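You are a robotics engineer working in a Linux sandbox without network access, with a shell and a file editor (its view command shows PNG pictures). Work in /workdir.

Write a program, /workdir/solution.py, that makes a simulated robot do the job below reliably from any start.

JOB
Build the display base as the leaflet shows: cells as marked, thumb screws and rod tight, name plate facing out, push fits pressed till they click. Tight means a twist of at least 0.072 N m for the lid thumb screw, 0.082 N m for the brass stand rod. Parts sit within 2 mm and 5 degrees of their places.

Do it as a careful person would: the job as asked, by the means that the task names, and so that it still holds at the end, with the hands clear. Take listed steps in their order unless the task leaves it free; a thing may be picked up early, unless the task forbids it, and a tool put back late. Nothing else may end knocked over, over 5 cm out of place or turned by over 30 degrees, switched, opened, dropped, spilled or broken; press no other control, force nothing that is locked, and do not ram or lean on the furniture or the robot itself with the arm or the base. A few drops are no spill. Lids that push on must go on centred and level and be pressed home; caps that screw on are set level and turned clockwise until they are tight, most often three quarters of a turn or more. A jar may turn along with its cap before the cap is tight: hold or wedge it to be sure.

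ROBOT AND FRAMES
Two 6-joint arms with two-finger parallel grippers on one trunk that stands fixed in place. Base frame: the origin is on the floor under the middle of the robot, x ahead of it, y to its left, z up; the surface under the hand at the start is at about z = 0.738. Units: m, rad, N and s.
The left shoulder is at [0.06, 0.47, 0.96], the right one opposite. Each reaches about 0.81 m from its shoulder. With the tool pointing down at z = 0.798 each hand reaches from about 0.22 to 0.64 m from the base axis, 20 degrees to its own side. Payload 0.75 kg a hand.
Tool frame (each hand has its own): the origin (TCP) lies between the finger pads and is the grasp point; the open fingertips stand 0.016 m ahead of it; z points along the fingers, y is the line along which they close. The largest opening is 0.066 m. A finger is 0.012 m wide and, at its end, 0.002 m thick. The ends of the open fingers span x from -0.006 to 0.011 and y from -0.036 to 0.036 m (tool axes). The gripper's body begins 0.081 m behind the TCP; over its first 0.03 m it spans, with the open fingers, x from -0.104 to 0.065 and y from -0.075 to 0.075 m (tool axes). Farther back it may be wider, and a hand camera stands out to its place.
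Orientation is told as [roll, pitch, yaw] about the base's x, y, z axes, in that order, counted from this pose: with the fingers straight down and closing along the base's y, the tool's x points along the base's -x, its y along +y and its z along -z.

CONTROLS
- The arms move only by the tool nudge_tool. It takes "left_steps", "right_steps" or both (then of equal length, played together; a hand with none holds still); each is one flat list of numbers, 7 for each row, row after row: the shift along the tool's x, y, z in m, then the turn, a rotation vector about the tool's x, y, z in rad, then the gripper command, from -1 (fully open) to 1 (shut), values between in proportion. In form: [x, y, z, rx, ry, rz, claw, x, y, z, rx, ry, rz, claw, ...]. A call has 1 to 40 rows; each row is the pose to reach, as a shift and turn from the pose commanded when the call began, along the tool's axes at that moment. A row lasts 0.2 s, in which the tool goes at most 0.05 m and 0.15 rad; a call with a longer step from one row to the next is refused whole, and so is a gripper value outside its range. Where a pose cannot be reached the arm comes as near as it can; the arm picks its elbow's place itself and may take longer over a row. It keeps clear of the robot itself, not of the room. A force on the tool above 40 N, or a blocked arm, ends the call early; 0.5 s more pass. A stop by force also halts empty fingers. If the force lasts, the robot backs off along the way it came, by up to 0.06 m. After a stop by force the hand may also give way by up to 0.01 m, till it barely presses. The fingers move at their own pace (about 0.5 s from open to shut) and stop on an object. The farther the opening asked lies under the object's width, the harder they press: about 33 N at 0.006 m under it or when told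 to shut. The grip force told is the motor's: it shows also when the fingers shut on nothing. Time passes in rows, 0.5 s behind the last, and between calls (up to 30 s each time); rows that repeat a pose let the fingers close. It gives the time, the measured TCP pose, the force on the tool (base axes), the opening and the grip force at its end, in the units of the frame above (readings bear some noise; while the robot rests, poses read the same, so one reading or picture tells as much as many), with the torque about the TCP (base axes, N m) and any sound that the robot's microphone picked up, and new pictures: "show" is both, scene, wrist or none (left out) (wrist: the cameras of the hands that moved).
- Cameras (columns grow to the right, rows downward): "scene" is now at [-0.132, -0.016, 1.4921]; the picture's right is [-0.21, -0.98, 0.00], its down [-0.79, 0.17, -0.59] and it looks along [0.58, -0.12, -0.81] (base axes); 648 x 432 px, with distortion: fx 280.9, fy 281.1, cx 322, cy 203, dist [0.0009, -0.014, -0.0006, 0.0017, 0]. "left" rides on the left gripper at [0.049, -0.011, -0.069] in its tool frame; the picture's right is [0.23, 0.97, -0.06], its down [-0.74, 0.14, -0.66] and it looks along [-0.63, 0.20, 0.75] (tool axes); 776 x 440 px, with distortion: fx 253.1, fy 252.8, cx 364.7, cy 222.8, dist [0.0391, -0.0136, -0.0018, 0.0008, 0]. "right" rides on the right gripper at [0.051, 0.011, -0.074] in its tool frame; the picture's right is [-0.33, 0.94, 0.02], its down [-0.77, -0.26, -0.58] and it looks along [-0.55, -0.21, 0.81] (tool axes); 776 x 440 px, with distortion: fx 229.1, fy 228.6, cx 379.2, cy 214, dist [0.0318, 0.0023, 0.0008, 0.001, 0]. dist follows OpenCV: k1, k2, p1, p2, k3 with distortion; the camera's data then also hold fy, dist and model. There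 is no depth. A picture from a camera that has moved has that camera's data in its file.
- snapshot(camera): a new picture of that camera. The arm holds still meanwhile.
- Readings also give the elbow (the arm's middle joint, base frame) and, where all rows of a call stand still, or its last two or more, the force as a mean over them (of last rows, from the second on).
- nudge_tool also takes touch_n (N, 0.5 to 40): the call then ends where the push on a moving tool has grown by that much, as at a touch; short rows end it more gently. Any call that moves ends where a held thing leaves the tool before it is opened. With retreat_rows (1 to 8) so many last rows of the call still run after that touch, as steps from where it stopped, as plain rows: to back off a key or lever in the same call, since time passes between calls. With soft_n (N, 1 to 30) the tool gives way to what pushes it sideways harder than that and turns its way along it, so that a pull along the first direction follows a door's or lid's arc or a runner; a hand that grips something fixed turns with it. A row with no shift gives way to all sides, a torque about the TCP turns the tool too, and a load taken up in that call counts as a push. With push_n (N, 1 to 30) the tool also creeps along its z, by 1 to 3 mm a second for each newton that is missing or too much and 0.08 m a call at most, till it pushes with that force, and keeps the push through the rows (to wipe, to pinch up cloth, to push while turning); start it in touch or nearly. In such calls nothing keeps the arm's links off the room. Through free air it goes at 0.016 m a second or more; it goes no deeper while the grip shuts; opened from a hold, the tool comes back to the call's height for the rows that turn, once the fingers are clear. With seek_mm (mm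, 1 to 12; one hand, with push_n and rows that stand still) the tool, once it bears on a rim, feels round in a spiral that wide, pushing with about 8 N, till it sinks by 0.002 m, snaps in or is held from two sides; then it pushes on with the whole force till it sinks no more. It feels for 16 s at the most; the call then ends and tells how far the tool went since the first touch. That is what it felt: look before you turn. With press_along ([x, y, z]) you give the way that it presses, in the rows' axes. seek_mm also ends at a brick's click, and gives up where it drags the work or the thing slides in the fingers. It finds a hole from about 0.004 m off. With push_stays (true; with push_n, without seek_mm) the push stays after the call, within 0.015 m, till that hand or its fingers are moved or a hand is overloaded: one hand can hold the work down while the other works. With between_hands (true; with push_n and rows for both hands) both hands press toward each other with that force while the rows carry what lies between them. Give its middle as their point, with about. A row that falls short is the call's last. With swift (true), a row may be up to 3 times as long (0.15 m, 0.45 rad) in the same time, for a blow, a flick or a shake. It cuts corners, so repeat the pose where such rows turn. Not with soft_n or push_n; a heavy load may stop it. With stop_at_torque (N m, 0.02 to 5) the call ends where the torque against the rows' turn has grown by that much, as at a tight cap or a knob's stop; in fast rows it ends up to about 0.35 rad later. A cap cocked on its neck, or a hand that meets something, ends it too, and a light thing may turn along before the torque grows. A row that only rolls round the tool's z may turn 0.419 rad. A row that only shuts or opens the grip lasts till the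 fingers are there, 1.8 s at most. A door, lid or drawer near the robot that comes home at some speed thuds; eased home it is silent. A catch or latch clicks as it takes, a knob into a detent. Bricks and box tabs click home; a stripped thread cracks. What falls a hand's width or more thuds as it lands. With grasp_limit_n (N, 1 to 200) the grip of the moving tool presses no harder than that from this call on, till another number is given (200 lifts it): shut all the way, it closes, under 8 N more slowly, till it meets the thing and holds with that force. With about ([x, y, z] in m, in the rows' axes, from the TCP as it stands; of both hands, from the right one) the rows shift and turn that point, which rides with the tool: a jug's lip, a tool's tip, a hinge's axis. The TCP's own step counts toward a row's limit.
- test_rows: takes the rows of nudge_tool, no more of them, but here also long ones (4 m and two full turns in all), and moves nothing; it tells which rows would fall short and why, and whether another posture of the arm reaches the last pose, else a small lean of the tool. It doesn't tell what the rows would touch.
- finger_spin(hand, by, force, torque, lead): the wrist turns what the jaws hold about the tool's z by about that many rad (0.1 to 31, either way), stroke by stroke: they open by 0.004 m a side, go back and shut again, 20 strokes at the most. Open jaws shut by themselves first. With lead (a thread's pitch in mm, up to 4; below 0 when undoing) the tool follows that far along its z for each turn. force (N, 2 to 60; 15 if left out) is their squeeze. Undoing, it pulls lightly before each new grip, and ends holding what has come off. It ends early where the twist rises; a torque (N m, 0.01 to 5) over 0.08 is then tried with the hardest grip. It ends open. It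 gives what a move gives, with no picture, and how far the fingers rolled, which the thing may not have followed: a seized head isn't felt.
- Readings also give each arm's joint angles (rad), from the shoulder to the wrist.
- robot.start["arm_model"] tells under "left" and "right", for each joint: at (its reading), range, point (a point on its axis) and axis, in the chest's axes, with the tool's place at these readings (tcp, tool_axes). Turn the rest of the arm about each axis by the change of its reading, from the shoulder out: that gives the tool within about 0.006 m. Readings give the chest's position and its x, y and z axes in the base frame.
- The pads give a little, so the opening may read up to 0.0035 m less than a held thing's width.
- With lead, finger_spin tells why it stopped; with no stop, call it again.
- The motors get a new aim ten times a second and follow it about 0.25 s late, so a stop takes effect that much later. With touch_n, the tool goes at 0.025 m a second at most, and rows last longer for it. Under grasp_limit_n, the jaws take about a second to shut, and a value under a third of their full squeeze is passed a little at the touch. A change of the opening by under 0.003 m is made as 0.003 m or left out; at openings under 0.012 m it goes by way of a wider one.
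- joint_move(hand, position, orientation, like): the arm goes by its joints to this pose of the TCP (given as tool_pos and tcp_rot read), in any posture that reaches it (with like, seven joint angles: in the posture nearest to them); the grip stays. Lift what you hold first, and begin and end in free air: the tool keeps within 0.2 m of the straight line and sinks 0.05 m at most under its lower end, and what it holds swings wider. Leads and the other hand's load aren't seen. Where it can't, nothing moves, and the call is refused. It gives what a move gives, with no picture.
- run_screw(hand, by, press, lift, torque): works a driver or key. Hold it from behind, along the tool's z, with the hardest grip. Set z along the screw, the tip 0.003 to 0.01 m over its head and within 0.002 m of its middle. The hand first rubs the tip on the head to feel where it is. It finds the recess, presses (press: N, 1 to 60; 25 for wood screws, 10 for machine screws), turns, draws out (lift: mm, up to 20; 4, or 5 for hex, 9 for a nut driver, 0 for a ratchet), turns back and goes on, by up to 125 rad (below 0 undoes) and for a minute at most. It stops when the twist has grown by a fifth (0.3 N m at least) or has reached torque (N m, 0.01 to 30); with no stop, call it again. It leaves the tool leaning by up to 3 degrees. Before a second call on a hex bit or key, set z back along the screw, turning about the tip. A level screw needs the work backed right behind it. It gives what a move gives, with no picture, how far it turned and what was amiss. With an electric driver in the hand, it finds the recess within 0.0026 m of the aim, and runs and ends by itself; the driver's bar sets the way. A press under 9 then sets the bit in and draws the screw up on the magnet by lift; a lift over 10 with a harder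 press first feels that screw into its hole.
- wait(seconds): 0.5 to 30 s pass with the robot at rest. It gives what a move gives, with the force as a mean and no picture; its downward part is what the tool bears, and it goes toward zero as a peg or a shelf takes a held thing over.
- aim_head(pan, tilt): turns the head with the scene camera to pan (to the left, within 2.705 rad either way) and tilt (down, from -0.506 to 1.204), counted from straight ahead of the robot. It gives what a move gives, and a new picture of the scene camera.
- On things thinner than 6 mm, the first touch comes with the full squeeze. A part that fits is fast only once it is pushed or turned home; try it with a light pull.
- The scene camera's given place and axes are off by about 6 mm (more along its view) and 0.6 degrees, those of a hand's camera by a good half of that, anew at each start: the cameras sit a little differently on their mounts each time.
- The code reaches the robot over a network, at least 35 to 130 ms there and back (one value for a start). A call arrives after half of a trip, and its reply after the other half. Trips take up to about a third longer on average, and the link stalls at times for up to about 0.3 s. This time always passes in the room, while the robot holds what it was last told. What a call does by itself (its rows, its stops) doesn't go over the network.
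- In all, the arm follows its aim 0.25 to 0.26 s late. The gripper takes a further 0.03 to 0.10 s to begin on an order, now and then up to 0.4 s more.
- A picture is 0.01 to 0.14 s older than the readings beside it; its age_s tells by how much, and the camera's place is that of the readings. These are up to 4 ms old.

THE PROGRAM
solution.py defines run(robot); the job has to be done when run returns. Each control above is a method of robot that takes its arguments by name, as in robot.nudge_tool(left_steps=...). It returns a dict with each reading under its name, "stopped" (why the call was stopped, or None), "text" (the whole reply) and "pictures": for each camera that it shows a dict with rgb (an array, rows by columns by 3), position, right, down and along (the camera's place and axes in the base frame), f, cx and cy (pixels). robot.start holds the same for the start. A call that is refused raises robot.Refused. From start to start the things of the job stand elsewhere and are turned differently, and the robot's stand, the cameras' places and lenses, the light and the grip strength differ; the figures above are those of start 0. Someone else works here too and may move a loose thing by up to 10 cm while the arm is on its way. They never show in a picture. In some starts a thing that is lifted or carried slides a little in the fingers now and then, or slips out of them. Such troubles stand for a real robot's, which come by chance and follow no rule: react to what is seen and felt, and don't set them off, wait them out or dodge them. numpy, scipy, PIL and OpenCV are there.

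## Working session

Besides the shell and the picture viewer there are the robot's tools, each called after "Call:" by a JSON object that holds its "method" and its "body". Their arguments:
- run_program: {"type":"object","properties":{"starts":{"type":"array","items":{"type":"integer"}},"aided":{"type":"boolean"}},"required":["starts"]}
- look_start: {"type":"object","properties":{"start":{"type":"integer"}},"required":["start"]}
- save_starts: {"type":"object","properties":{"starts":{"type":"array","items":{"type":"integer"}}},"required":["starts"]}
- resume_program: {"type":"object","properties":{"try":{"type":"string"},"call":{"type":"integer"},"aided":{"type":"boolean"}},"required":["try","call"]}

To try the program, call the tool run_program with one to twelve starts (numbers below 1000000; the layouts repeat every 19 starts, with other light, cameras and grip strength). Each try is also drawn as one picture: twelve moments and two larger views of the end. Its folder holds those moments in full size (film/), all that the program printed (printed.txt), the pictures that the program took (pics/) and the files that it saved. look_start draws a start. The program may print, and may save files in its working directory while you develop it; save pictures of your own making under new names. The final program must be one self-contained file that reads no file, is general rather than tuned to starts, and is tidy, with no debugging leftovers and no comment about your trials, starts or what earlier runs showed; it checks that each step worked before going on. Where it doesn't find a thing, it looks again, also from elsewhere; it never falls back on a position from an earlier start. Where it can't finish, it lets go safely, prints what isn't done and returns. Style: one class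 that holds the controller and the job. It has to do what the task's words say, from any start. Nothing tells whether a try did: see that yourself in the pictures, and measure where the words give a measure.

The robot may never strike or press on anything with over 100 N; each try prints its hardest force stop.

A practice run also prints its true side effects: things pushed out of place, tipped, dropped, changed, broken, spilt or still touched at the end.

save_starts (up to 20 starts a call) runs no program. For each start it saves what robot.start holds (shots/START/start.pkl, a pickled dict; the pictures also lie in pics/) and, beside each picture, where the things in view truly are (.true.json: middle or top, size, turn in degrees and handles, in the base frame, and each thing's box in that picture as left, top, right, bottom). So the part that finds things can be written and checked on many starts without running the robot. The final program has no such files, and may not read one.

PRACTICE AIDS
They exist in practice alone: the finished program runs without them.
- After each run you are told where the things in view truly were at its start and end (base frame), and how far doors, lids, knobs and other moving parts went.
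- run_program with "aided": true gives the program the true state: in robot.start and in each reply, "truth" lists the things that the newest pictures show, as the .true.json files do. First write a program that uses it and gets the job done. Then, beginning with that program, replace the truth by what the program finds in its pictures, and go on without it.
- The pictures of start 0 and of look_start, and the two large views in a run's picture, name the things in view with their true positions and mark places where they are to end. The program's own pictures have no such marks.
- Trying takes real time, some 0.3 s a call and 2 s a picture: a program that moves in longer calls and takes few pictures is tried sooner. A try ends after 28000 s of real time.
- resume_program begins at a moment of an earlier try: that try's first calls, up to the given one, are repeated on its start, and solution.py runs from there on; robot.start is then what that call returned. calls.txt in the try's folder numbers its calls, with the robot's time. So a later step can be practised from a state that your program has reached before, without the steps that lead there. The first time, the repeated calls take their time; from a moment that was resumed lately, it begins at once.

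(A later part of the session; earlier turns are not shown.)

```bash
cd /workdir && cat src/n_look.py dev/devrun.py; cat dev/lg.sh dev/kind.sh
```

```text
    # ------------------------------------------------------------ looking

    def look(self, arm):
        """A new picture from a hand's camera, placed where the camera truly is."""
        view = make_view(self.listen(self.robot.snapshot(camera=arm.hand))["pictures"][arm.hand])
        self.place_view(arm, view, arm.q, arm.width)
        return view

    def place_view(self, arm, view, q, width):
        view.arm, view.q, view.width, view.tool = arm, q, width, self.tool(arm, q)
        view.pose, view.cover = view.tool @ self.mount(arm), fingers_at(view.tool, width)

    def sighting_miss(self, arm, sighting, errors):
        """How far a camera pose that was measured lies from the one that the errors give."""
        camera, stretch = self.mount(arm, errors), 1.0
        if sighting.q is not None:
            camera = self.tool(arm, sighting.q, errors) @ camera
            stretch = arm.scale * (1 + errors[24]) / sighting.scale
        pivot = pose(p=stretch * sighting.pivot)
        return step_between(pivot, camera @ inv(pose(sighting.camera, stretch * sighting.camera[:3, 3])) @ pivot)

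    def sighting_slopes(self, arm, sighting, steps):
        miss = self.sighting_miss(arm, sighting, arm.errors)
        return miss, np.array([100 * (self.sighting_miss(arm, sighting, arm.errors + step / 100) - miss) for step in steps.T]).T

    def calibrate(self, arm, view):
        """Learns from where a picture shows the fingers and the kit how the arm's readings err."""
        known = [(self.box.model, self.box.pose), (self.mat.model, self.mat.pose)]
        ray = unit(view.tool[:3, 3] - view.pose[:3, 3])
        trials = ((None, moved_view(view, inv(view.tool)), fingers_at(np.eye(4), view.width), [], np.zeros(3)),
                  (view.q, view, known, self.scenery(self.box, self.mat), view.pose[:3, 3] - ray * view.pose[2, 3] / ray[2]))
        trials[0][1].cover = []
        for q, seen, things, others, pivot in trials:
            sighting = Record(q=q, camera=seen.pose, pivot=pivot, scale=self.scale)
            slopes = self.sighting_slopes(arm, sighting, arm.doubt)[1]
            doubt = np.linalg.cholesky(slopes @ slopes.T + spread(1, 0.3) ** 2)
            for rough in (1, 0.3):
                result = fit([moved_view(seen, sighting.camera @ inv(seen.pose))], things, others, pivot,
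                             rough * doubt + (1 - rough) * spread(1.5, 0.5))
                sighting.camera = inv(result.move) @ sighting.camera
            good = result.share > 0.55 and result.count > 60
            if good:
                sighting.weights = np.linalg.inv(np.linalg.cholesky(result.covariance + spread(0.2, 0.06) ** 2))
                arm.sightings.append(sighting)
        for _ in range(2):
            weight, pull = np.eye(len(arm.sizes)), arm.errors / (arm.sizes + 1e-12)
            for sighting in arm.sightings:
                miss, slopes = (sighting.weights @ a for a in self.sighting_slopes(arm, sighting, np.diag(arm.sizes)))
                trust = 1 / (1 + miss @ miss / 20) if hasattr(sighting, "used") else 1.0
                weight, pull, sighting.used = weight + trust * slopes.T @ slopes, pull + trust * slopes.T @ miss, True
            arm.errors = arm.errors - arm.sizes * np.linalg.solve(weight, pull)
        arm.doubt = arm.sizes[:, None] * np.linalg.cholesky(np.linalg.inv(weight))
        if arm.sizes[24]:
            self.set_scale(arm.scale * (1 + arm.errors[24]))
        return good

    def set_scale(self, scale):
        self.scale = scale
        self.mat = Record(kind="mat", model=solid(mat_shapes(), scale), pose=np.eye(4))
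        self.box = Record(kind="box", model=solid(box_shapes(), scale), pose=np.eye(4))

    def vantage(self, arm, point, distance, lowest, earlier=(), way=-UP):
        """A pose of the tool from which its camera sees a point about that way, unlike the earlier postures given."""
        random, mount, options = self.random, self.mount(arm), []
        sight = unit(mount[:3, :3] @ (0, -0.3, 1) * (1, 0.3, 1))
        for _ in range(500):
            R = turn(np.r_[random.normal(size=2) * 0.35, 0]) @ rz(random.uniform(0, 2 * math.pi)) @ POINTING_DOWN
            far = distance * random.uniform(1, 1.25)
            T = pose(R, point - R @ (mount[:3, 3] + far * sight))
            q = self.joints(arm, T)
            if q is not None and T[2, 3] > lowest and R[2, 2] < -0.7:
                novelty = min([norm((q - other) * (1, 1, 1, 2, 1, 0.7)) for other in earlier] + [1.3])
                cost = -5 * R @ sight @ way + 2 * far / distance - novelty + 0.1 * norm(q - arm.q) + 3 * max(0.7 - q[2], 0)
                options.append((cost, len(options), T))
        for _, _, T in sorted(options):
            if self.clearance(arm, T, 0.03) >= 0.025:
                return T
        return None

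    def survey(self):
        """Finds the kit from the head, then looks it over with both hands, which also calibrates them."""
        for arm in self.arms.values():
            arm.mount = inv(arm.read) @ make_view(self.robot.start["pictures"][arm.hand]).pose
            self.jump(arm, pose(POINTING_DOWN, PARK[arm.hand]))
            arm.parked = True
        for pan, tilt in ((-0.1, 0.9), (0.2, 1.0), (-0.4, 0.8)):
            view = make_view(self.take(self.robot.aim_head(pan=pan, tilt=tilt))["pictures"]["scene"])
            self.kit, scale, share = find_kit(view)
            if share > 0.45:
                break
        else:
            raise Setback("the kit is not to be seen")
        self.set_scale(scale)
        self.furniture = find_leaflet(moved_view(view, inv(self.kit)))
        views = []
        for hand, side in (("right", 1), ("left", -1)):
            arm = self.call_up(self.arms[hand])
            arm.scale = self.scale
            arm.sizes[24] *= not views
            postures, good = [], 0
            for x, y in SURVEY_SPOTS:
                T = self.vantage(arm, np.array([side * x, y, 0]) * MM, 0.26, 0.2 if good else 0.23, postures)
                if T is not None:
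                    self.travel(arm, T)
                    postures.append(arm.q)
                    views.append(self.look(arm))
                    good += self.calibrate(arm, views[-1])
            if good < 3:
                raise Setback(f"the {hand} hand's camera does not make out the kit")
            arm.scale, arm.sizes[24], arm.errors[24] = self.scale, 0, 0
        for view in views:
            self.place_view(view.arm, view, view.q, view.width)
        return views

    def search(self, views):
        """Adds the missing parts that the views show to those that are known."""
        for view in views:
            expect(view, self.scenery() + self.furniture)
        for kind in MAIN_COLOURS:
            wanted = COUNTS[kind] - sum(part.kind == kind for part in self.parts)
            model = solid(PART_SHAPES[kind], self.scale)
            for find in find_parts(views, kind, model, self.scenery() + self.furniture, wanted)[:wanted] if wanted else []:
                if find.score > (0.65 if kind == "plate" else 0.78):
                    self.parts.append(Record(kind=kind, model=model, pose=find.pose, step=None, fast=False, relays=0,
                                             read=kind != "plate"))
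                    for view in views:
                        expect_too(view, model, find.pose)

    def look_round(self, arm, points, distance, way=-UP):
        """Pictures of some points, each in another posture."""
        views = []
        for point in points:
            T = self.vantage(self.call_up(arm), point, distance, 0.5 * distance * way[2] ** 2, [view.q for view in views], way)
            if T is not None:
                arm.claw = -1.0
                self.travel(arm, T)
                views.append(self.observe(arm))
        return views

    def read_marks(self, views):
        """Turns each cell's place so that its copper end lies on the orange mark in its bay."""
        for step in self.steps[:COUNTS["cell"]]:
            ends = apply(self.goal(step), np.array([(6.6, 0, 18), (6.6, 0, -18)]) * self.scale * MM)
            redness = [at_pixels(view.log, project(view, ends)) @ (1, 0, -1) for view in views
                       if in_sight(view, ends, project(view, ends)).all()]
            if sum(np.sign(plus - minus) for plus, minus in redness) < 0:
                step.place = step.place @ pose(rx(math.pi))

    def lettering(self, view, plate, side):
        """How dark the marks are on the lower and on the upper half of one of the plate's faces."""
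        x, z = np.meshgrid(np.arange(-26, 26.1, 0.5), np.r_[6:11, 14:19])
        points = apply(plate.pose, np.stack([x, np.full_like(x, 1.5 * side), z], -1) * plate.model.unit)
        yellow = between_pixels(view.log, project(view, points))[..., :2].mean(-1)
        return np.median((ndimage.grey_closing(yellow, (1, 15)) - yellow)[:, 8:-8], 1).reshape(2, -1).mean(1)

    def read_plate(self, plate):
        """Looks at the plate's faces and turns its pose so that the name is on its -y side and upright."""
        middle, readings = apply(plate.pose, plate.model.middle), []
        for out in (plate.pose[:3, 1], -plate.pose[:3, 1]):
            for view in self.look_round(self.nearest_arm(middle), [middle], 0.14, -unit(out + UP)) if out[2] > -0.5 else []:
                self.recognise(view, plate)
                facing = unit(view.pose[:3, 3] - apply(plate.pose, plate.model.middle)) @ plate.pose[:3, 1]
                lower, upper = self.lettering(view, plate, np.sign(facing))
                if abs(facing) > 0.3:
                    readings.append(Record(marks=max(lower, upper), back=-np.sign(facing) * plate.pose[:3, 1],
                                           top=np.sign(upper - lower) * plate.pose[:3, 2]))
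        if not readings:
            raise Setback("no camera gets to see the plate's face")
        best = max(readings, key=lambda reading: reading.marks)
        if best.marks < 0.025:
            if any(reading.back @ best.back < 0 for reading in readings):
                raise Setback("the plate shows no name")
            best = Record(back=-best.back, top=UP + plate.pose[:3, 2] / 2)
        side, upright = plate.pose[:3, 1] @ best.back, plate.pose[:3, 2] @ best.top
        flip = rz(math.pi * (side < 0)) @ ry(math.pi * (upright < 0))
        plate.pose, plate.read = plate.pose @ pose(flip, plate.model.middle) @ pose(p=-plate.model.middle), True

    def forget(self, part):
        self.parts = [other for other in self.parts if other is not part]

    def observe(self, arm):
        """A new picture, which also tells where the mat and the box have slid and how high the hand truly is."""
        view = self.look(arm)
        self.track(view, [self.mat], [self.box, *self.parts], spread((2, 2, 0.6), (0.2, 0.2, 0.4)), 100)
        if norm(view.tool[:2, 3] - self.box.pose[:2, 3]) < 0.22 and not (arm.load and arm.load.kind == "lid"):
            built = [self.box, *(part for part in self.parts if part.step)]
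            view.shows_box = self.track(view, built, [], spread((4, 4, 1.2), (0.4, 0.4, 2)), 300)
        return view

    def track(self, view, group, riders, doubt, fewest):
        """Follows things that slide on their base; what else the picture shows to be amiss is put down to the arm."""
        arm, pivot = view.arm, view.tool[:3, 3] * (1, 1, 0) + 0.02 * UP
        held = [(arm.load.model, view.tool @ arm.load.in_hand)] if arm.load else []
        result = self.match([view], group, pivot, doubt, held)
        if result.share < 0.6 or result.count < fewest:
            return False
        slid = stepped(pose(p=pivot), step_between(pose(p=pivot), result.move @ pose(p=pivot)) * (1, 1, 0, 0, 0, 1)) @ pose(p=-pivot)
        for thing in (*group, *riders):
            thing.pose = slid @ thing.pose
        arm.fix = slid @ inv(result.move) @ arm.fix
        self.place_view(arm, view, view.q, view.width)
        return True

    def match(self, views, group, pivot, doubt, others=(), turns=(), swell=0.0):
        """The best fit for things that move as one: close to where they were, more widely, and after some turns."""
        others = [*self.scenery(*group), *others]

        def fitted(move, rough, search=True):
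            things = [(thing.model, move @ thing.pose) for thing in group]
            result = fit(views, things, others, apply(move, pivot), rough * doubt, 2 if len(turns) else 3, search, swell)
            result.move = result.move @ move
            return result

        trials = [(0, fitted(np.eye(4), 0.3)), (0.03, fitted(np.eye(4), 1))]
        trials += [(0.03, fitted(pose(turn(vector), pivot) @ pose(p=-pivot), 0.7)) for vector in turns]
        if len(turns):
            trials = [(handicap, fitted(result.move, 0.5, False)) for handicap, result in trials]
        return fitted(max(trials, key=lambda trial: trial[1].closeness - trial[0])[1].move, 0.3, False)

    def refit(self, views, thing, doubt, pivot=None, turns=()):
        """Where pictures show a thing near its known pose, and the share of its edges that they show there."""
        pivot = apply(thing.pose, thing.model.middle if pivot is None else pivot)
        result = self.match(views, [thing], pivot, doubt, (), turns, swell_of(thing.model))
        return result.move @ thing.pose, result.share

from hooks import *
m=module(os.path.abspath('built.py'));globals().update({k:v for k,v in vars(m).items() if k[0]!='_'})
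U=np.array([1e3,1e3,1e3,57.3,57.3,57.3]);np.set_printoptions(precision=1)
sys.path.insert(0,'/workdir');from mont import mont
CROPS=[];T0=time.time()
def slim(views): return [Record(**{**{k:x for k,x in vars(v).items() if k not in('grid','depth','stuff','marks')},'rgb':v.rgb.round().astype(np.uint8),'log':None,'arm':v.arm.hand}) for v in views]
def crop(v,c,half,things=(),others=(),size=300,gamma=1,label=''):
    u=project(v,c);h=half*v.f[0]/apply(inv(v.pose),c)[2];k=size/(2*h);R=-np.eye(2)
    A=np.c_[k*R,size/2-k*R@u]
    im=cv2.warpAffine(v.rgb[...,::-1].astype(np.float32),A,(size,size),flags=cv2.INTER_CUBIC)
    im=(255*(im.clip(0,255)/255)**gamma).astype(np.uint8)
    for th,col in zip((things,others),((0,255,0),(255,255,0))):
      if th:
        for p in visible_edges(v,th,others if th is things else things,max(1.2,8/k)).pixel@A[:,:2].T+A[:,2]: cv2.circle(im,tuple(int(round(x*8)) for x in p),4,col,-1,cv2.LINE_AA,3)
    cv2.putText(im,label,(3,13),0,.45,(0,255,255),1)
    return im
def dump(im,name):
    os.makedirs('crops',exist_ok=True);cv2.imwrite(f'crops/{len(CROPS):03d}_{name}.jpg',im);CROPS.append(name)
NAME={'lid':'base lid','plate':'name plate','cell':'battery cell','board':'dimmer board','flasher':'flasher module','screw':'lid thumb screw','cap':'dimmer cap','lamp':'uplight lamp','rod':'brass stand rod','mount':'hull mount'}
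class Dev(Builder):
    def L(s,*a): log(f'[{s.robot.n}]',*[round(float(x),2) if isinstance(x,float) else x for x in a])
    def twist(s,arm,*a):
        r=super().twist(arm,*a);p=s.in_work;s.L('NOTE',float((p.pose-s.goal(p.step))[2,3]*1e3),'%.3f'%r,'tip z %.1f'%(apply(s.tool(arm),TIP)[2]*1e3),s.tr(p));return r
    def recognise(s,view,part):
        P=part.pose;M=pose(p=part.model.middle);super().recognise(view,part);d=step_between(P@M,part.pose@M)*U
        if norm(d[:3])>3: s.L('MOVED',part.kind,d)
    def tr(s,part):
        T=[t for t in getattr(s.robot,'seen',[]) if 'centre' in t];box=[t for t in T if t['name']=='display base box'];T=[t for t in T if t['name']==NAME[part.kind]]
        if not(T and box): return ''
        box=box[0];t=min(T,key=lambda t:norm(np.array(t['centre'])-apply(s.kit@part.pose,part.model.middle)));K=pose(rz(box['yaw']*DEG),(*box['centre'][:2],box['foot_top_z'][0]))
        return f"TRUE {apply(inv(K),t['centre'])*1e3} yaw {t['yaw']} tilt {t['tilt']} box {box['centre'][:2]} {box['yaw']}"
    def st(s,n,arm):
        p=arm.load
        if p and p.plan.final: s.L('>>',n,step_between(s.goal(p.plan.step)@p.plan.twin,s.tool(arm)@p.in_hand)*U,'w %.1f'%(arm.width*1e3),'F',arm.wrench[:3],'FAST'*p.fast)
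        else: s.L('>>',n,apply(s.tool(arm),TIP)*1e3,'w %.1f'%(arm.width*1e3),'F',arm.wrench[:3])
    def follow(s,arm,path,**kw):
        q0=arm.q
        try: super().follow(arm,path,**kw)
        finally:
            with open('joints.pkl','ab') as f: pickle.dump(dict(n=s.robot.n,hand=arm.hand,q0=q0,before=[q0,*path][-2],goal=path[-1],q=arm.q,aim=arm.aim,rows=len(path),free=kw.get('free',True),astray=arm.astray,load=arm.load and arm.load.kind,wrench=arm.wrench),f)
            s.L('follow',arm.hand[0],len(path),'to',s.tool(arm)[:3,3]*1e3,'miss',step_between(s.tool(arm,path[-1]),s.tool(arm))*U,'F',arm.wrench[:3])
    def bear(s,arm,path,forces,*a,**kw):
        try: super().bear(arm,path,forces,*a,**kw)
        finally: s.st(sys._getframe(1).f_code.co_name+' %.0f'%-np.array(forces)[-1][2],arm)
    def lower(s,arm,*a): s.st('above',arm);super().lower(arm,*a);s.st('lowered',arm)
    def grip(s,arm,w): super().grip(arm,w);s.L('grip %.1f -> %.1f'%(w*1e3,arm.width*1e3),s.robot.last[arm.hand+'_grip_force'])
    def pick(s,part,plan):
        s.L('PICK',part.kind,plan.arm.hand,'cost',float(plan.cost),plan.final,plan.grasp.point*1e3,float(plan.depth*1e3),'tilt',[round(math.asin(s.grasp_pose(plan.grasp,S,0)[2,0])/DEG) for S in (plan.start,plan.end)],'at',part.pose[:3,3]*1e3);r=super().pick(part,plan);r or s.L('REPLAN');return r
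    def insert(s,arm): save(s);super().insert(arm)
    def seated(s,views,part):
        r=super().seated(views,part);G=s.goal(part.step);s.L('SEATED',r,step_between(G,part.pose)[:3]*1e3,'tilt %.1f'%(math.acos(min(1,G[:3,2]@part.pose[:3,2]))/DEG),s.tr(part));return r
    def say(s,e): s.L('SETBACK',e,'<'.join(f.name for f in traceback.extract_tb(e.__traceback__)[::-1] if 'built' in f.filename))
    def poke(s,part): s.L('POKE',part.kind);return super().poke(part)
    def swing(s,part):
        save(s);a,arc=super().swing(part);s.L('SWING',a.hand,len(arc)*5,'tilt',round(math.asin(arc[0][2,0])/DEG),'z',round(arc[0][2,3]*1e3));return a,arc
    def place(s,step):
        s.L('=====',[x is step for x in s.steps].index(True),step.kind,'t %.0f'%(time.time()-T0),'sim %.0f'%s.robot.last['clock']);save(s);super().place(step)
    def search(s,views):
        if not views: return
        n=len(s.parts);pickle.dump(slim(views),open(f'views_{s.robot.n}.pkl','wb'));save(s,f's{s.robot.n}');super().search(views);s.L('SEARCH',len(views),[(p.kind,*(apply(p.pose,p.model.middle)*1e3).round().astype(int).tolist()) for p in s.parts[n:]])
    def look(s,arm):
        v=super().look(arm);os.makedirs('v',exist_ok=True);cv2.imwrite(f'v/{s.robot.n:04d}.jpg',v.rgb[...,::-1].round().astype(np.uint8),[1,97,cv2.IMWRITE_JPEG_SAMPLING_FACTOR,cv2.IMWRITE_JPEG_SAMPLING_FACTOR_444])
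        pickle.dump(dict(view={**vars(v),'rgb':None,'log':None,'valid':np.packbits(v.valid),'arm':arm.hand,'cover':None},scale=s.scale,things=[(t.kind,v.tool@t.in_hand if t is arm.load else t.pose,t is arm.load,bool(getattr(t,'step',0))) for t in (s.mat,s.box,*s.parts)]),open(f'v/{s.robot.n:04d}.pkl','wb'));return v
    def calibrate(s,arm,view):
        A=s.tool(arm);g=super().calibrate(arm,view);s.L('calib',g,step_between(A,s.tool(arm))*U,'scale %.4f'%s.scale);return g
    def refit(s,views,thing,*a):
        T,share=super().refit(views,thing,*a);M=pose(p=thing.model.middle);d=step_between(thing.pose@M,T@M);held=thing is views[0].arm.load
        if held: R=views[0].tool[:3,:3].T;d=np.r_[R@d[:3],R@d[3:]]
        s.L('held' if held else 'fit',thing.kind,'%.2f'%share,s._res.count,d*U,'crop',len(CROPS))
        dump(crop(views[0],(T@M)[:3,3],max(.028,.6*norm(thing.model.high-thing.model.low)),[(thing.model,T)],s.scenery(thing),340,.8,f'{len(CROPS)} [{s.robot.n}] {thing.kind} {share:.2f}'),thing.kind)
        return T,share
    def track(s,view,group,*a):
        P=group[0].pose;A=view.tool;ok=super().track(view,group,*a);r=s._res;s.L('observe',group[0].kind,'%.2f'%r.share,r.count,(step_between(P,group[0].pose)*U)[[0,1,5]],(step_between(A,view.tool)*U)[2:5]);return ok
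    def match(s,*a): s._res=super().match(*a);return s._res
    def listen(s,reply):
        x=[l for l in reply.get('text','').splitlines() if l[:5] not in ('left_','left ','right','chest','clock','head ','taken','stops') and 'pic' not in l.lower()]
        if x and hasattr(s,'kit'): s.L('TEXT',' | '.join(x)[:300])
        return super().listen(reply)
    def read_marks(s,views):
        super().read_marks(views);s.L('MARKS',[round(x.place[0,2]) for x in s.steps[:3]])
    def lettering(s,*a):
        r=super().lettering(*a);s.L('LETTERS',a[-1],'%.3f %.3f'%tuple(r));return r
    def send(s,arm,*a,**k):
        try: super().send(arm,*a,**k)
        finally:
            with open('sends.pkl','ab') as f: pickle.dump(dict(n=s.robot.n,hand=arm.hand,q=arm.q,aim=arm.aim,wrench=arm.wrench,astray=arm.astray,by=[sys._getframe(i).f_code.co_name for i in (1,3)]),f)
    def read_plate(s,plate): super().read_plate(plate);s.L('PLATE text faces',-plate.pose[:3,1],'up',plate.pose[:3,2])
    def route(s,part,goal):
        t=time.process_time();r=super().route(part,goal)
        if not r or time.process_time()-t>5: s.L('ROUTE',part.kind,bool(r),'cpu %.0f'%(time.process_time()-t))
        if not r: save(s,f'r{s.robot.n}')
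        return r
def resume(robot,run,n):
    global T0;T0=time.time()
    b=restore(Dev,robot,f'/workdir/runs/{run}/state_{n}.pkl',int(str(n).lstrip('rs')))
    bp,mp=b.box.pose,b.mat.pose;b.set_scale(b.scale);b.box.pose,b.mat.pose=bp,mp
    for old in b.steps:
        new=min((x for x in STEPS if x.kind==old.kind),key=lambda x:norm(x.place[:2,3]-old.place[:2,3]));old.place=new.place
    for p in b.parts: p.model=solid(PART_SHAPES[p.kind],b.scale);p.relays=getattr(p,"relays",0)
    return b
START=int(os.getcwd().split('start')[-1]) if 'start' in os.getcwd() else 0
def go(b,f=None,skip=(),patience=3,limit=5400):
    m.PATIENCE=patience;failed=[]
    try:
        if not b.parts: b.take_stock()
        b.steps=[x for x in b.steps if x.kind not in skip]
        if f: f()
        while not f and b.undone() and time.time()-T0<limit:
            try: b.build()
            except Exception: log(traceback.format_exc()[-900:]);failed.append('CRASH')
            if b.undone():
                x,p=b.undone()[0];failed.append(x.kind);b.L('GIVE UP',x.kind);b.free_hands()
                if p: p.fast=True
                else: b.steps=[y for y in b.steps if y is not x and y.support!=x.kind and not (x.kind=='lid' and y.kind in('cap','mount'))]
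        if not f: b.withdraw()
    except Exception: log(traceback.format_exc()[-900:]);failed.append('CRASH')
    save(b);print('calls',b.robot.n,'real %.0f'%(time.time()-T0),'wall %.0f'%b.robot.wall,'cpu %.0f'%time.process_time(),'failed',failed,'undone',[x.kind for x,_ in b.undone()],'setbacks',open('log.txt').read().count('SETBACK'))
#!/bin/bash
# lg.sh RUN [from-call] [to-call] [exclude-regex] [width]
awk -v a=${2:-0} -v b=${3:-99999} '{if(match($1,/^\[[0-9]+\]/))n=substr($1,2)+0; if(n>=a&&n<=b)print}' /workdir/runs/$1/log.txt | grep -v "TEXT stops so" | grep -v "${4:-follow\|observe\|calib\|saved}" | sed 's/  */ /g;s/\[ /[/g;s/ \]/]/g;s/\. / /g;s/\.\]/]/g;s/-0\([] ]\)/0\1/g' | cut -c1-${5:-190}
#!/bin/bash
# kind.sh RUN kind [include-regex]
awk -v k=$2 '/=====/{on=($4==k)} on' /workdir/runs/$1/log.txt | grep -v "TEXT stops so" | grep "${3:->>\|TEXT\|SEATED\|PICK\|SETBACK}" | sed 's/  */ /g;s/\[ /[/g;s/ \]/]/g;s/\. / /g;s/\.\]/]/g;s/-0\([] ]\)/0\1/g' | cut -c1-${4:-130}
```

```bash
cd /workdir && ls runs | tail -18; bash dev/kind.sh 035_start30 lamp ">>\|TEXT\|SEATED\|PICK\|SETBACK\|BEFORE\|AFTER\|POKE" 150 | head -50
```

```text
032_start10
033_start10
034_start19
034_start20
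034_start22
034_start27
034_start29
034_start30
034_start33
034_start34
035_start19
035_start20
035_start22
035_start28
035_start30
035_start32
035_start33
035_start34
[184] PICK lamp right cost 0.11 True [0 0 9.3] 6.0 tilt [-7, -7] at [304.4 -52 0.2]
[202] >> above [-0.3 0.9 12.4 0.2 0.2 0] w 15.6 F [6.5 6.7 -2.8] 
[205] >> lowered [-1.3 0.8 -1.3 0.5 0.4 0] w 15.6 F [-4.2 -4.2 8.4] 
[206] BEFORE TRUE [-25.4 26.1 42] yaw -54.0 tilt 0 box [0.441, -0.063] -97.0
[207] >> press_home 6 [-0.9 0.4 -1.3 0.3 0.2 0.1] w 15.6 F [-0.4 -1.6 7.8] 
[208] >> press_home 9 [-0.5 0 -1.3 0.3 0.2 0.2] w 15.6 F [1.2 1.5 14] 
[209] >> press_home 12 [-0.5 0 -1.4 0.2 0.1 0.3] w 15.6 F [4.3 3 17.5] 
[210] >> press_home 15 [-0.1 -0.2 -2.5 0.3 0 0.4] w 15.6 F [-1.4 -1.2 18.3] 
[211] >> press_home 16 [-0.1 -0.1 -2.6 0.1 0 0.4] w 15.6 F [1.6 2 20.6] 
[212] >> press_home 19 [0 -0.2 -2.6 0.1 -0.1 0.2] w 15.6 F [2.6 2.6 22.7] 
[213] >> press_home 22 [0 -0.2 -2.6 0.4 0.2 0.3] w 15.6 F [1.1 1.2 23.7] 
[214] >> press 1 [0 -0.4 -2.5 0.4 0.2 0.2] w 15.6 F [-0.2 0.2 2.8] 
[215] AFTER TRUE [-24.3 25.2 42] yaw -55.0 tilt 0 box [0.441, -0.063] -97.0
[220] SEATED True [0 -0.2 0.4] tilt 0.6 TRUE [-24.3 25.2 42] yaw -55.0 tilt 0 box [0.441, -0.063] -97.0
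[220] POKE lamp
[227] BEFORE TRUE [-24.3 25.2 42] yaw -55.0 tilt 0 box [0.441, -0.063] -97.0
[228] >> press_home 6 [-50.1 25.9 47.8] w 12.7 F [-5.4 -6 12.3]
[229] >> press_home 7 [-50.2 26 47.7] w 12.7 F [0.7 0.9 15.3]
[230] >> press_home 10 [-50.3 26.1 47.6] w 12.7 F [-0.4 0.5 19.5]
[231] >> press_home 13 [-50.1 26.1 47.6] w 12.7 F [-2.4 -3.6 22.2]
[232] >> press_home 16 [-50.1 26 47.6] w 12.7 F [-3.2 -3.5 20.9]
[233] >> press_home 19 [-50.1 26.2 47.5] w 12.7 F [-0.2 0.3 25.7]
[234] >> press_home 22 [-50.2 26.1 47.5] w 12.7 F [0.5 1.1 27]
[235] >> press_home 25 [-50.2 26.3 47.4] w 12.7 F [6 6.1 35.9]
[236] TEXT stopped in row 4 (right hand): the force on the tool passed its limit at 40 N (the readings are from after the stop); the commanded pose is
[236] >> press_home 28 [-50.1 25.8 47.9] w 12.7 F [-2.8 -3.1 0]
[236] SETBACK the right arm was stopped: stopped in row 4 (right hand): the force on the tool passed its limit at 40 N (the readings are from after th
[237] >> press 0 [-50.2 25.7 48] w 12.7 F [-6.4 -6.4 -0.6]
[244] SEATED True [0.3 0 2.4] tilt 0.9 TRUE [-24.3 25.2 42] yaw -55.0 tilt 0 box [0.441, -0.063] -97.0
[244] POKE lamp
[251] BEFORE TRUE [-24.3 25.2 42] yaw -55.0 tilt 0 box [0.441, -0.063] -97.0
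[252] >> press_home 6 [-47.2 27.9 48.2] w 13.0 F [-2.9 -3.1 9.8]
[253] >> press_home 7 [-46.9 27 48] w 13.3 F [-5.8 -7.2 14.1]
[254] >> press_home 10 [-47.1 27.2 47.9] w 13.5 F [-7.4 -8.2 18]
[255] >> press_home 13 [-46.8 27.1 48] w 13.3 F [-5.1 -5.7 19.2]
[256] >> press_home 16 [-46.9 27.2 47.9] w 13.3 F [3.2 3.3 24]
[257] >> press_home 19 [-47 27.4 47.8] w 13.3 F [2.5 4.7 28.4]
[258] >> press_home 22 [-46.7 27.2 47.9] w 13.0 F [-2.8 -4.2 27.1]
[259] >> press_home 25 [-46.8 27.3 47.8] w 13.0 F [6.8 7.8 33.8]
[260] >> press_home 28 [-46.6 27.2 47.9] w 13.0 F [2.6 2.3 30.7]
[261] >> press_home 31 [-46.6 27.3 47.8] w 13.0 F [2.5 3.9 38.1]
[262] >> press_home 34 [-46.5 27.3 47.8] w 13.0 F [0.3 0.9 36.2]
[263] >> press 1 [-46.6 26.8 48.4] w 13.0 F [-1.5 -1.3 0.9]
[264] AFTER TRUE [-22.1 24.5 42] yaw -54.0 tilt 0 box [0.441, -0.063] -97.0
[265] SETBACK the lamp does not click poke<fasten<build
[266] >> press 0 [-48.4 28.4 80] w 17.9 F [3.9 5.5 -0.9]
[272] SEATED True [0.7 -0.1 -1] tilt 2.1 TRUE [-22.1 24.5 42] yaw -54.0 tilt 0 box [0.441, -0.063] -97.0
[272] POKE lamp
[278] BEFORE TRUE [-22.1 24.5 42] yaw -54.0 tilt 0 box [0.441, -0.063] -97.0
[279] >> press_home 6 [-46.5 27.2 49] w 12.7 F [-5.3 -6.8 10.4]
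```

```bash
cd /workdir && for s in 19 20 22 28 29 30 32 33 34; do [ -d runs/035_start$s ] && { echo "== $s"; bash dev/kind.sh 035_start$s plate "LETTERS\|PLATE\|SEATED\|PICK\|SETBACK\|REPLAN" 150; }; done
```

```text
== 19
[426] LETTERS 1.0 0.008 0.124
[428] LETTERS -1.0 0.006 0.008
[428] PLATE text faces [0.2 1 0] up [0 0 1]
[428] PICK plate right cost 0.04 True [0 0 17.6] 6.5 tilt [0, 0] at [229.1 -134.7 -0.2]
[466] SEATED True [0.3 0.6 1.6] tilt 1.3 TRUE [-31.6 -39.9 49] yaw -95.0 tilt 8 box [0.477, -0.097] -95.0
== 20
[488] LETTERS 1.0 0.005 0.216
[490] LETTERS -1.0 0.000 0.000
[490] PLATE text faces [0.1 1 0] up [0 0 1]
[490] PICK plate right cost 0.05 True [0 0 17.7] 6.5 tilt [0, 0] at [224.2 -105.6 0]
[524] SEATED True [-0.1 0.2 1] tilt 1.2 TRUE [-36.3 -38.9 45] yaw -75.0 tilt 0 box [0.465, -0.102] -75.0
== 22
[339] LETTERS 1.0 0.000 0.146
[341] LETTERS -1.0 0.002 0.002
[341] PLATE text faces [0.1 1 0.1] up [0 -0.1 1]
[341] PICK plate right cost 0.15 True [0 0 17.1] 6.5 tilt [8, 7] at [227.9 -120.4 0.4]
[377] SEATED True [-0.2 0.1 0.2] tilt 0.9 TRUE [-35.1 -37.6 44] yaw -76.0 tilt 0 box [0.428, -0.183] -76.0
== 28
== 30
[407] LETTERS 1.0 0.013 0.106
[409] LETTERS -1.0 0.006 0.000
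[409] PLATE text faces [0 1 0] up [0 0 1]
[409] PICK plate right cost 0.04 True [0 0 16.8] 6.5 tilt [0, 0] at [227.5 -112.2 -0.3]
[436] SEATED True [0.2 0 0.3] tilt 0.5 TRUE [-33.7 -37.4 43] yaw -97.0 tilt 0 box [0.441, -0.063] -97.0
== 32
[344] LETTERS 1.0 0.020 0.188
[346] LETTERS -1.0 0.007 0.009
[346] PLATE text faces [0 1 0] up [0 0 1]
[346] PICK plate right cost 0.14 True [0 0 17.4] 6.5 tilt [-8, -7] at [230.4 -112.9 0.3]
[379] SETBACK the right arm was stopped: stopped in row 4 (right hand): the held thing left the tool; the commanded pose is now the measured one halte
[387] SEATED True [0.1 -0.2 1.1] tilt 0.9 TRUE [-35.5 -38.9 44] yaw -81.0 tilt 0 box [0.447, -0.025] -81.0
== 33
[480] LETTERS 1.0 0.001 0.189
[482] LETTERS -1.0 0.004 0.005
[482] PLATE text faces [0.2 1 0] up [0 0 1]
[482] PICK plate right cost 0.04 True [0 0 17.1] 6.5 tilt [0, 0] at [220.1 -82.8 -0.3]
[513] SEATED True [0.2 0.1 0.1] tilt 0.5 TRUE [-34.5 -37.2 43] yaw -105.0 tilt 0 box [0.447, -0.108] -105.0
== 34
[449] LETTERS 1.0 0.016 0.146
[451] LETTERS -1.0 0.005 0.005
[451] PLATE text faces [0 1 0] up [0 0 1]
[451] PICK plate right cost 0.64 True [0 0 16.7] 4.0 tilt [22, 22] at [230.3 -116.6 -0.1]
[484] SEATED True [0.2 0 0.8] tilt 0.6 TRUE [-33.5 -37.9 42] yaw -67.0 tilt 0 box [0.485, -0.002] -67.0
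```

```bash
cd /workdir && bash dev/lg.sh 035_start30 160 222 "follow\|saved\|>>\|held\|mat" 150 | head -40; echo; bash dev/kind.sh 035_start19 lid ">>\|TEXT\|SEATED\|PICK\|SETBACK\|observe box\|held" 150 | head -70
```

```text
[160] observe box 0.52 453 [0 0 0] [0 0 0]
[160] SEARCH 3 []
[162] observe box 0.45 655 [0 0 0] [0 0 0]
[164] observe box 0.52 530 [0 0 0] [0 0 0]
[166] observe box 0.43 502 [0 0 0] [0 0 0]
[176] observe box 0.41 61 [0 0 0] [0 0 0]
[178] observe box 0.53 554 [0 0 0] [0 0 0]
[178] SEARCH 9 [('screw', 197, -135, 6)]
[178] ===== 1 screw t 723 sim 432
[178] ROUTE screw True cpu 7
[178] ROUTE screw True cpu 6
[178] PICK screw right cost 2.6 False [0 0 3.7] 1.5 tilt [1, 2] at [207.5 -136.1 2.1]
[181] fit screw 0.54 135 [2.1 0.5 0 -1.6 -21.3 6.3] crop 24
[181] SETBACK the screw is not where it was recognise<pick<fetch<place<build
[181] GIVE UP screw
[183] grip 35.4 -> 35.4 0.1
[184] ===== 1 lamp t 763 sim 469
[184] PICK lamp right cost 0.11 True [0 0 9.3] 6.0 tilt [-7, -7] at [304.4 -52 0.2]
[186] fit lamp 1.00 33 [0 -0.2 0 0 -0.1 0] crop 25
[191] fit lamp 0.99 81 [-0.3 0 1.2 -0.1 -0.2 0] crop 26
[192] grip 0.0 -> 15.6 31.0
[196] observe box 0.39 488 [0 0 0] [0 0 0]
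[199] observe box 0.46 569 [0 0 0] [0 0 0]
[206] BEFORE TRUE [-25.4 26.1 42] yaw -54.0 tilt 0 box [0.441, -0.063] -97.0
[215] AFTER TRUE [-24.3 25.2 42] yaw -55.0 tilt 0 box [0.441, -0.063] -97.0
[216] observe box 0.42 562 [0 0 0] [0 0 0]
[217] grip 21.8 -> 21.6 0.1
[219] grip 50.0 -> 49.7 0.0
[220] observe box 0.44 497 [0 0 0] [0 0 0]
[220] fit lamp 1.00 36 [0 -0.2 -1.7 0.6 0 0] crop 31
[220] SEATED True [0 -0.2 0.4] tilt 0.6 TRUE [-24.3 25.2 42] yaw -55.0 tilt 0 box [0.441, -0.063] -97.0
[220] POKE lamp
[222] observe box 0.42 536 [0 0 0] [0 0 0]

[45] observe box 0.88 816 [0.1 -0.5 -0.2] [-0.3 -0.1 0.2]
[45] PICK lid right cost 0.03 True [0 0 11.2] 5.0 tilt [0, 0] at [197.4 66.3 0.2]
[47] observe box 0.94 163 [0 0 0] [0 0 0]
[55] held lid 0.91 847 [-0.4 0.2 0.7 0 0.1 0.2] crop 2
[57] held lid 0.91 846 [0.1 0.1 0.1 0.1 -0.1 0] crop 3
[59] held lid 0.93 846 [0 0.1 0.1 0.1 -0.1 0.1] crop 4
[60] >> above [0.2 -0.3 19.8 -0.1 0 0.1] w 24.2 F [0 -0.4 -1.6] 
[63] >> lowered [0.2 -0.1 5.4 0 0.1 0.4] w 24.2 F [-6.8 -5.7 8.3] 
[64] >> rub 4 [1.4 0.9 2.7 0 -0.4 0.6] w 24.2 F [-8.7 -7.4 4.3] 
[65] >> rub 4 [1.3 1 2.4 0.2 -0.1 0.6] w 24.2 F [-4 -4.6 6.1] 
[67] >> press_home 6 [1.2 1.3 1.3 0.2 -0.1 0.7] w 24.2 F [-4.6 -4.8 11.8] 
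[68] >> press_home 7 [1.2 1.3 1.2 0.2 -0.1 0.7] w 24.2 F [2.7 1.6 15.8] 
[69] >> press_home 10 [1.1 1.3 1.2 0.4 0 0.7] w 24.2 F [2.4 2.9 20.4] 
[70] >> press 1 [0.8 1.4 1.2 0.5 0 0.8] w 24.2 F [7.6 7.2 3.5] 
[72] held lid 0.88 854 [0.4 0 -1.8 0.8 1.8 1] crop 5
[74] held lid 0.92 851 [0.1 0 -0.1 0 -0.1 0] crop 6
[75] >> above [1 -1.3 17.1 -0.1 -0.4 0.1] w 24.2 F [10.4 8.5 -3.6] 
[77] >> lowered [0 0 5.6 0.6 0.3 0.3] w 24.2 F [-4.1 -2.9 4.1] 
[78] >> rub 4 [1.5 0.4 4.1 -0.1 -0.1 1] w 24.2 F [-2.8 -2.7 4] 
[79] >> rub 4 [1.1 0.4 3.6 0.1 -0.1 1] w 24.2 F [-1.6 -2.1 4.3] 
[81] >> press_home 6 [1.2 0.5 3.5 0.2 0 1] w 24.2 F [3.7 3.3 14.6] 
[82] >> press_home 9 [1.3 0.6 3.5 0.4 0.1 1] w 24.2 F [2.5 2.2 14.5] 
[83] >> press 1 [1.1 0.4 3.6 0.5 0.2 1.1] w 24.2 F [1.7 2.5 0.6] 
[85] held lid 0.89 847 [0 0 -0.1 0.5 1.9 1.5] crop 7
[87] held lid 0.92 843 [-0.4 0.1 0.1 -0.5 0 1.6] crop 8
[90] >> above [-0.4 1.3 17.4 0.1 0.1 0.1] w 23.7 F [6.4 4.7 -2] 
[93] >> lowered [-1 2.2 5.7 0.2 0 -0.1] w 23.7 F [-0.2 -1.4 6.1] 
[94] >> rub 4 [-0.7 0.1 5.9 0.2 0.1 0] w 23.5 F [-4.2 -4.2 7.7] 
[95] >> rub 4 [0.6 0.7 5.8 0 -0.2 -0.2] w 23.5 F [-6.3 -6.2 4.3] 
[97] >> press_home 6 [0.6 0.6 5.7 0.1 0 0] w 23.5 F [-0.9 -1.1 14.4] 
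[98] >> press_home 9 [0.6 0.6 5.8 0.1 0 0] w 23.5 F [1.6 0.9 15.1] 
[99] >> press 1 [0.8 0 5.7 0 -0.1 0] w 23.5 F [4.9 4.7 2.9] 
[101] held lid 0.89 761 [-1.1 0 0 0.2 0.3 5.5] crop 9
[103] held lid 0.91 761 [0 0 0.1 0 0 0] crop 10
[106] >> above [2.7 -1.4 18.6 0.2 0.1 -0.2] w 23.5 F [2.1 1 -2.1] 
[110] >> lowered [2.4 -1.9 5.8 0 -0.1 0] w 23.5 F [-0.3 -0.3 12.2] 
[111] >> rub 4 [3.4 0.9 4 -0.2 -0.4 0] w 23.5 F [-6.7 -6.3 3.9] 
[112] >> rub 4 [0.1 0.9 3.8 0 -0.3 0] w 23.5 F [-5.3 -6.5 4.8] 
[114] >> press_home 6 [0.1 1 3.7 0.1 -0.1 -0.1] w 23.5 F [-6.5 -4.6 12.5] 
[115] >> press_home 9 [0.1 1 3.7 -0.1 -0.2 0] w 23.5 F [-3.3 -2.8 17.1] 
[116] >> press 1 [0 0.9 3.8 -0.1 -0.3 0] w 23.5 F [2.1 1.4 0.1] 
[118] held lid 0.89 753 [0 -0.1 0.4 0.7 1.3 0] crop 11
[120] held lid 0.91 753 [-0.1 0 0.1 0 0.1 0] crop 12
[123] >> above [-2.9 1.4 17.7 -0.4 0.6 -0.1] w 23.5 F [-3.2 -2.3 -1.9] 
[126] >> lowered [-3.7 3.9 6.2 0.6 0.3 -0.2] w 23.5 F [-2.4 -1.4 4.3] 
[127] >> rub 4 [-0.3 -0.8 3.8 -0.1 -0.3 -0.2] w 23.5 F [-4.9 -4.2 3.8] 
[128] >> rub 4 [-0.5 -0.5 3.8 -0.1 0 0.1] w 23.5 F [-6.7 -6.1 6.1] 
[130] >> press_home 6 [-0.5 -0.3 3.6 -0.1 -0.1 0.1] w 23.5 F [-8 -8.1 12.6] 
[131] >> press_home 9 [-0.5 -0.3 3.6 0 0.1 0.2] w 23.5 F [0.8 -0.2 16.6] 
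[132] >> press 1 [-0.3 -0.1 3.3 0.1 0.1 0.1] w 23.5 F [5.7 4.9 3.5] 
[134] held lid 0.90 807 [-0.1 0.1 -0.1 -1.7 1.5 -0.1] crop 13
[135] SETBACK the lid does not find its seat insert<place<build
[138] held lid 0.87 809 [-0.1 0 0.2 -0.3 0.4 -0.1] crop 14
[141] >> press 0 [198.5 65.1 -28 -0.4 0.2 -178.7] w 23.5 F [-2.5 -0.2 0.7] 
[145] observe box 0.91 475 [-0.6 0.4 0.1] [0.3 0.1 0.1]
[149] observe box 0.84 145 [0 0 0] [0 0 0]
[151] observe box 0.88 812 [0.4 -0.3 -0.1] [-0.2 -0.1 0.2]
[151] PICK lid right cost 0.03 True [0 0 11.2] 5.0 tilt [0, 0] at [197.6 65 -1.1]
[153] observe box 0.88 194 [0 0 0] [0 0 0]
[162] held lid 0.93 801 [1.3 0.2 -0.5 -0.1 0.1 0] crop 17
[164] held lid 0.93 800 [0.1 0.1 0 0.1 -0.1 0.1] crop 18
[167] held lid 0.92 800 [0 0.1 0 0.1 -0.1 0.1] crop 19
[170] >> above [1.4 0.2 20.1 -0.2 -0.2 0] w 24.2 F [-5.7 -4.7 -0.6] 
[174] >> lowered [-0.3 -0.1 2.8 0 0 0.7] w 24.4 F [0.5 -0.3 12.3] 
[175] >> rub 4 [-0.3 -0.7 2.8 -0.2 0 0.7] w 24.4 F [0.4 -1.2 9.9] 
[176] >> rub 4 [-0.2 0 2.8 0 0.2 0.6] w 24.4 F [-5.7 -6.9 7.1] 
[178] >> press_home 6 [-0.2 0.1 2.7 0.4 0.4 0.7] w 24.4 F [5.5 4.7 15.8] 
[179] >> press_home 9 [-0.1 0.1 2.8 0.3 0.4 0.7] w 24.4 F [4.9 4.4 17.3] 
[180] >> press 1 [-0.3 0 2.8 0.5 0.7 0.8] w 24.4 F [-2.2 0 1.6] 
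[182] held lid 0.90 863 [0.2 0.1 -0.6 -1.6 2.6 1.4] crop 20
```

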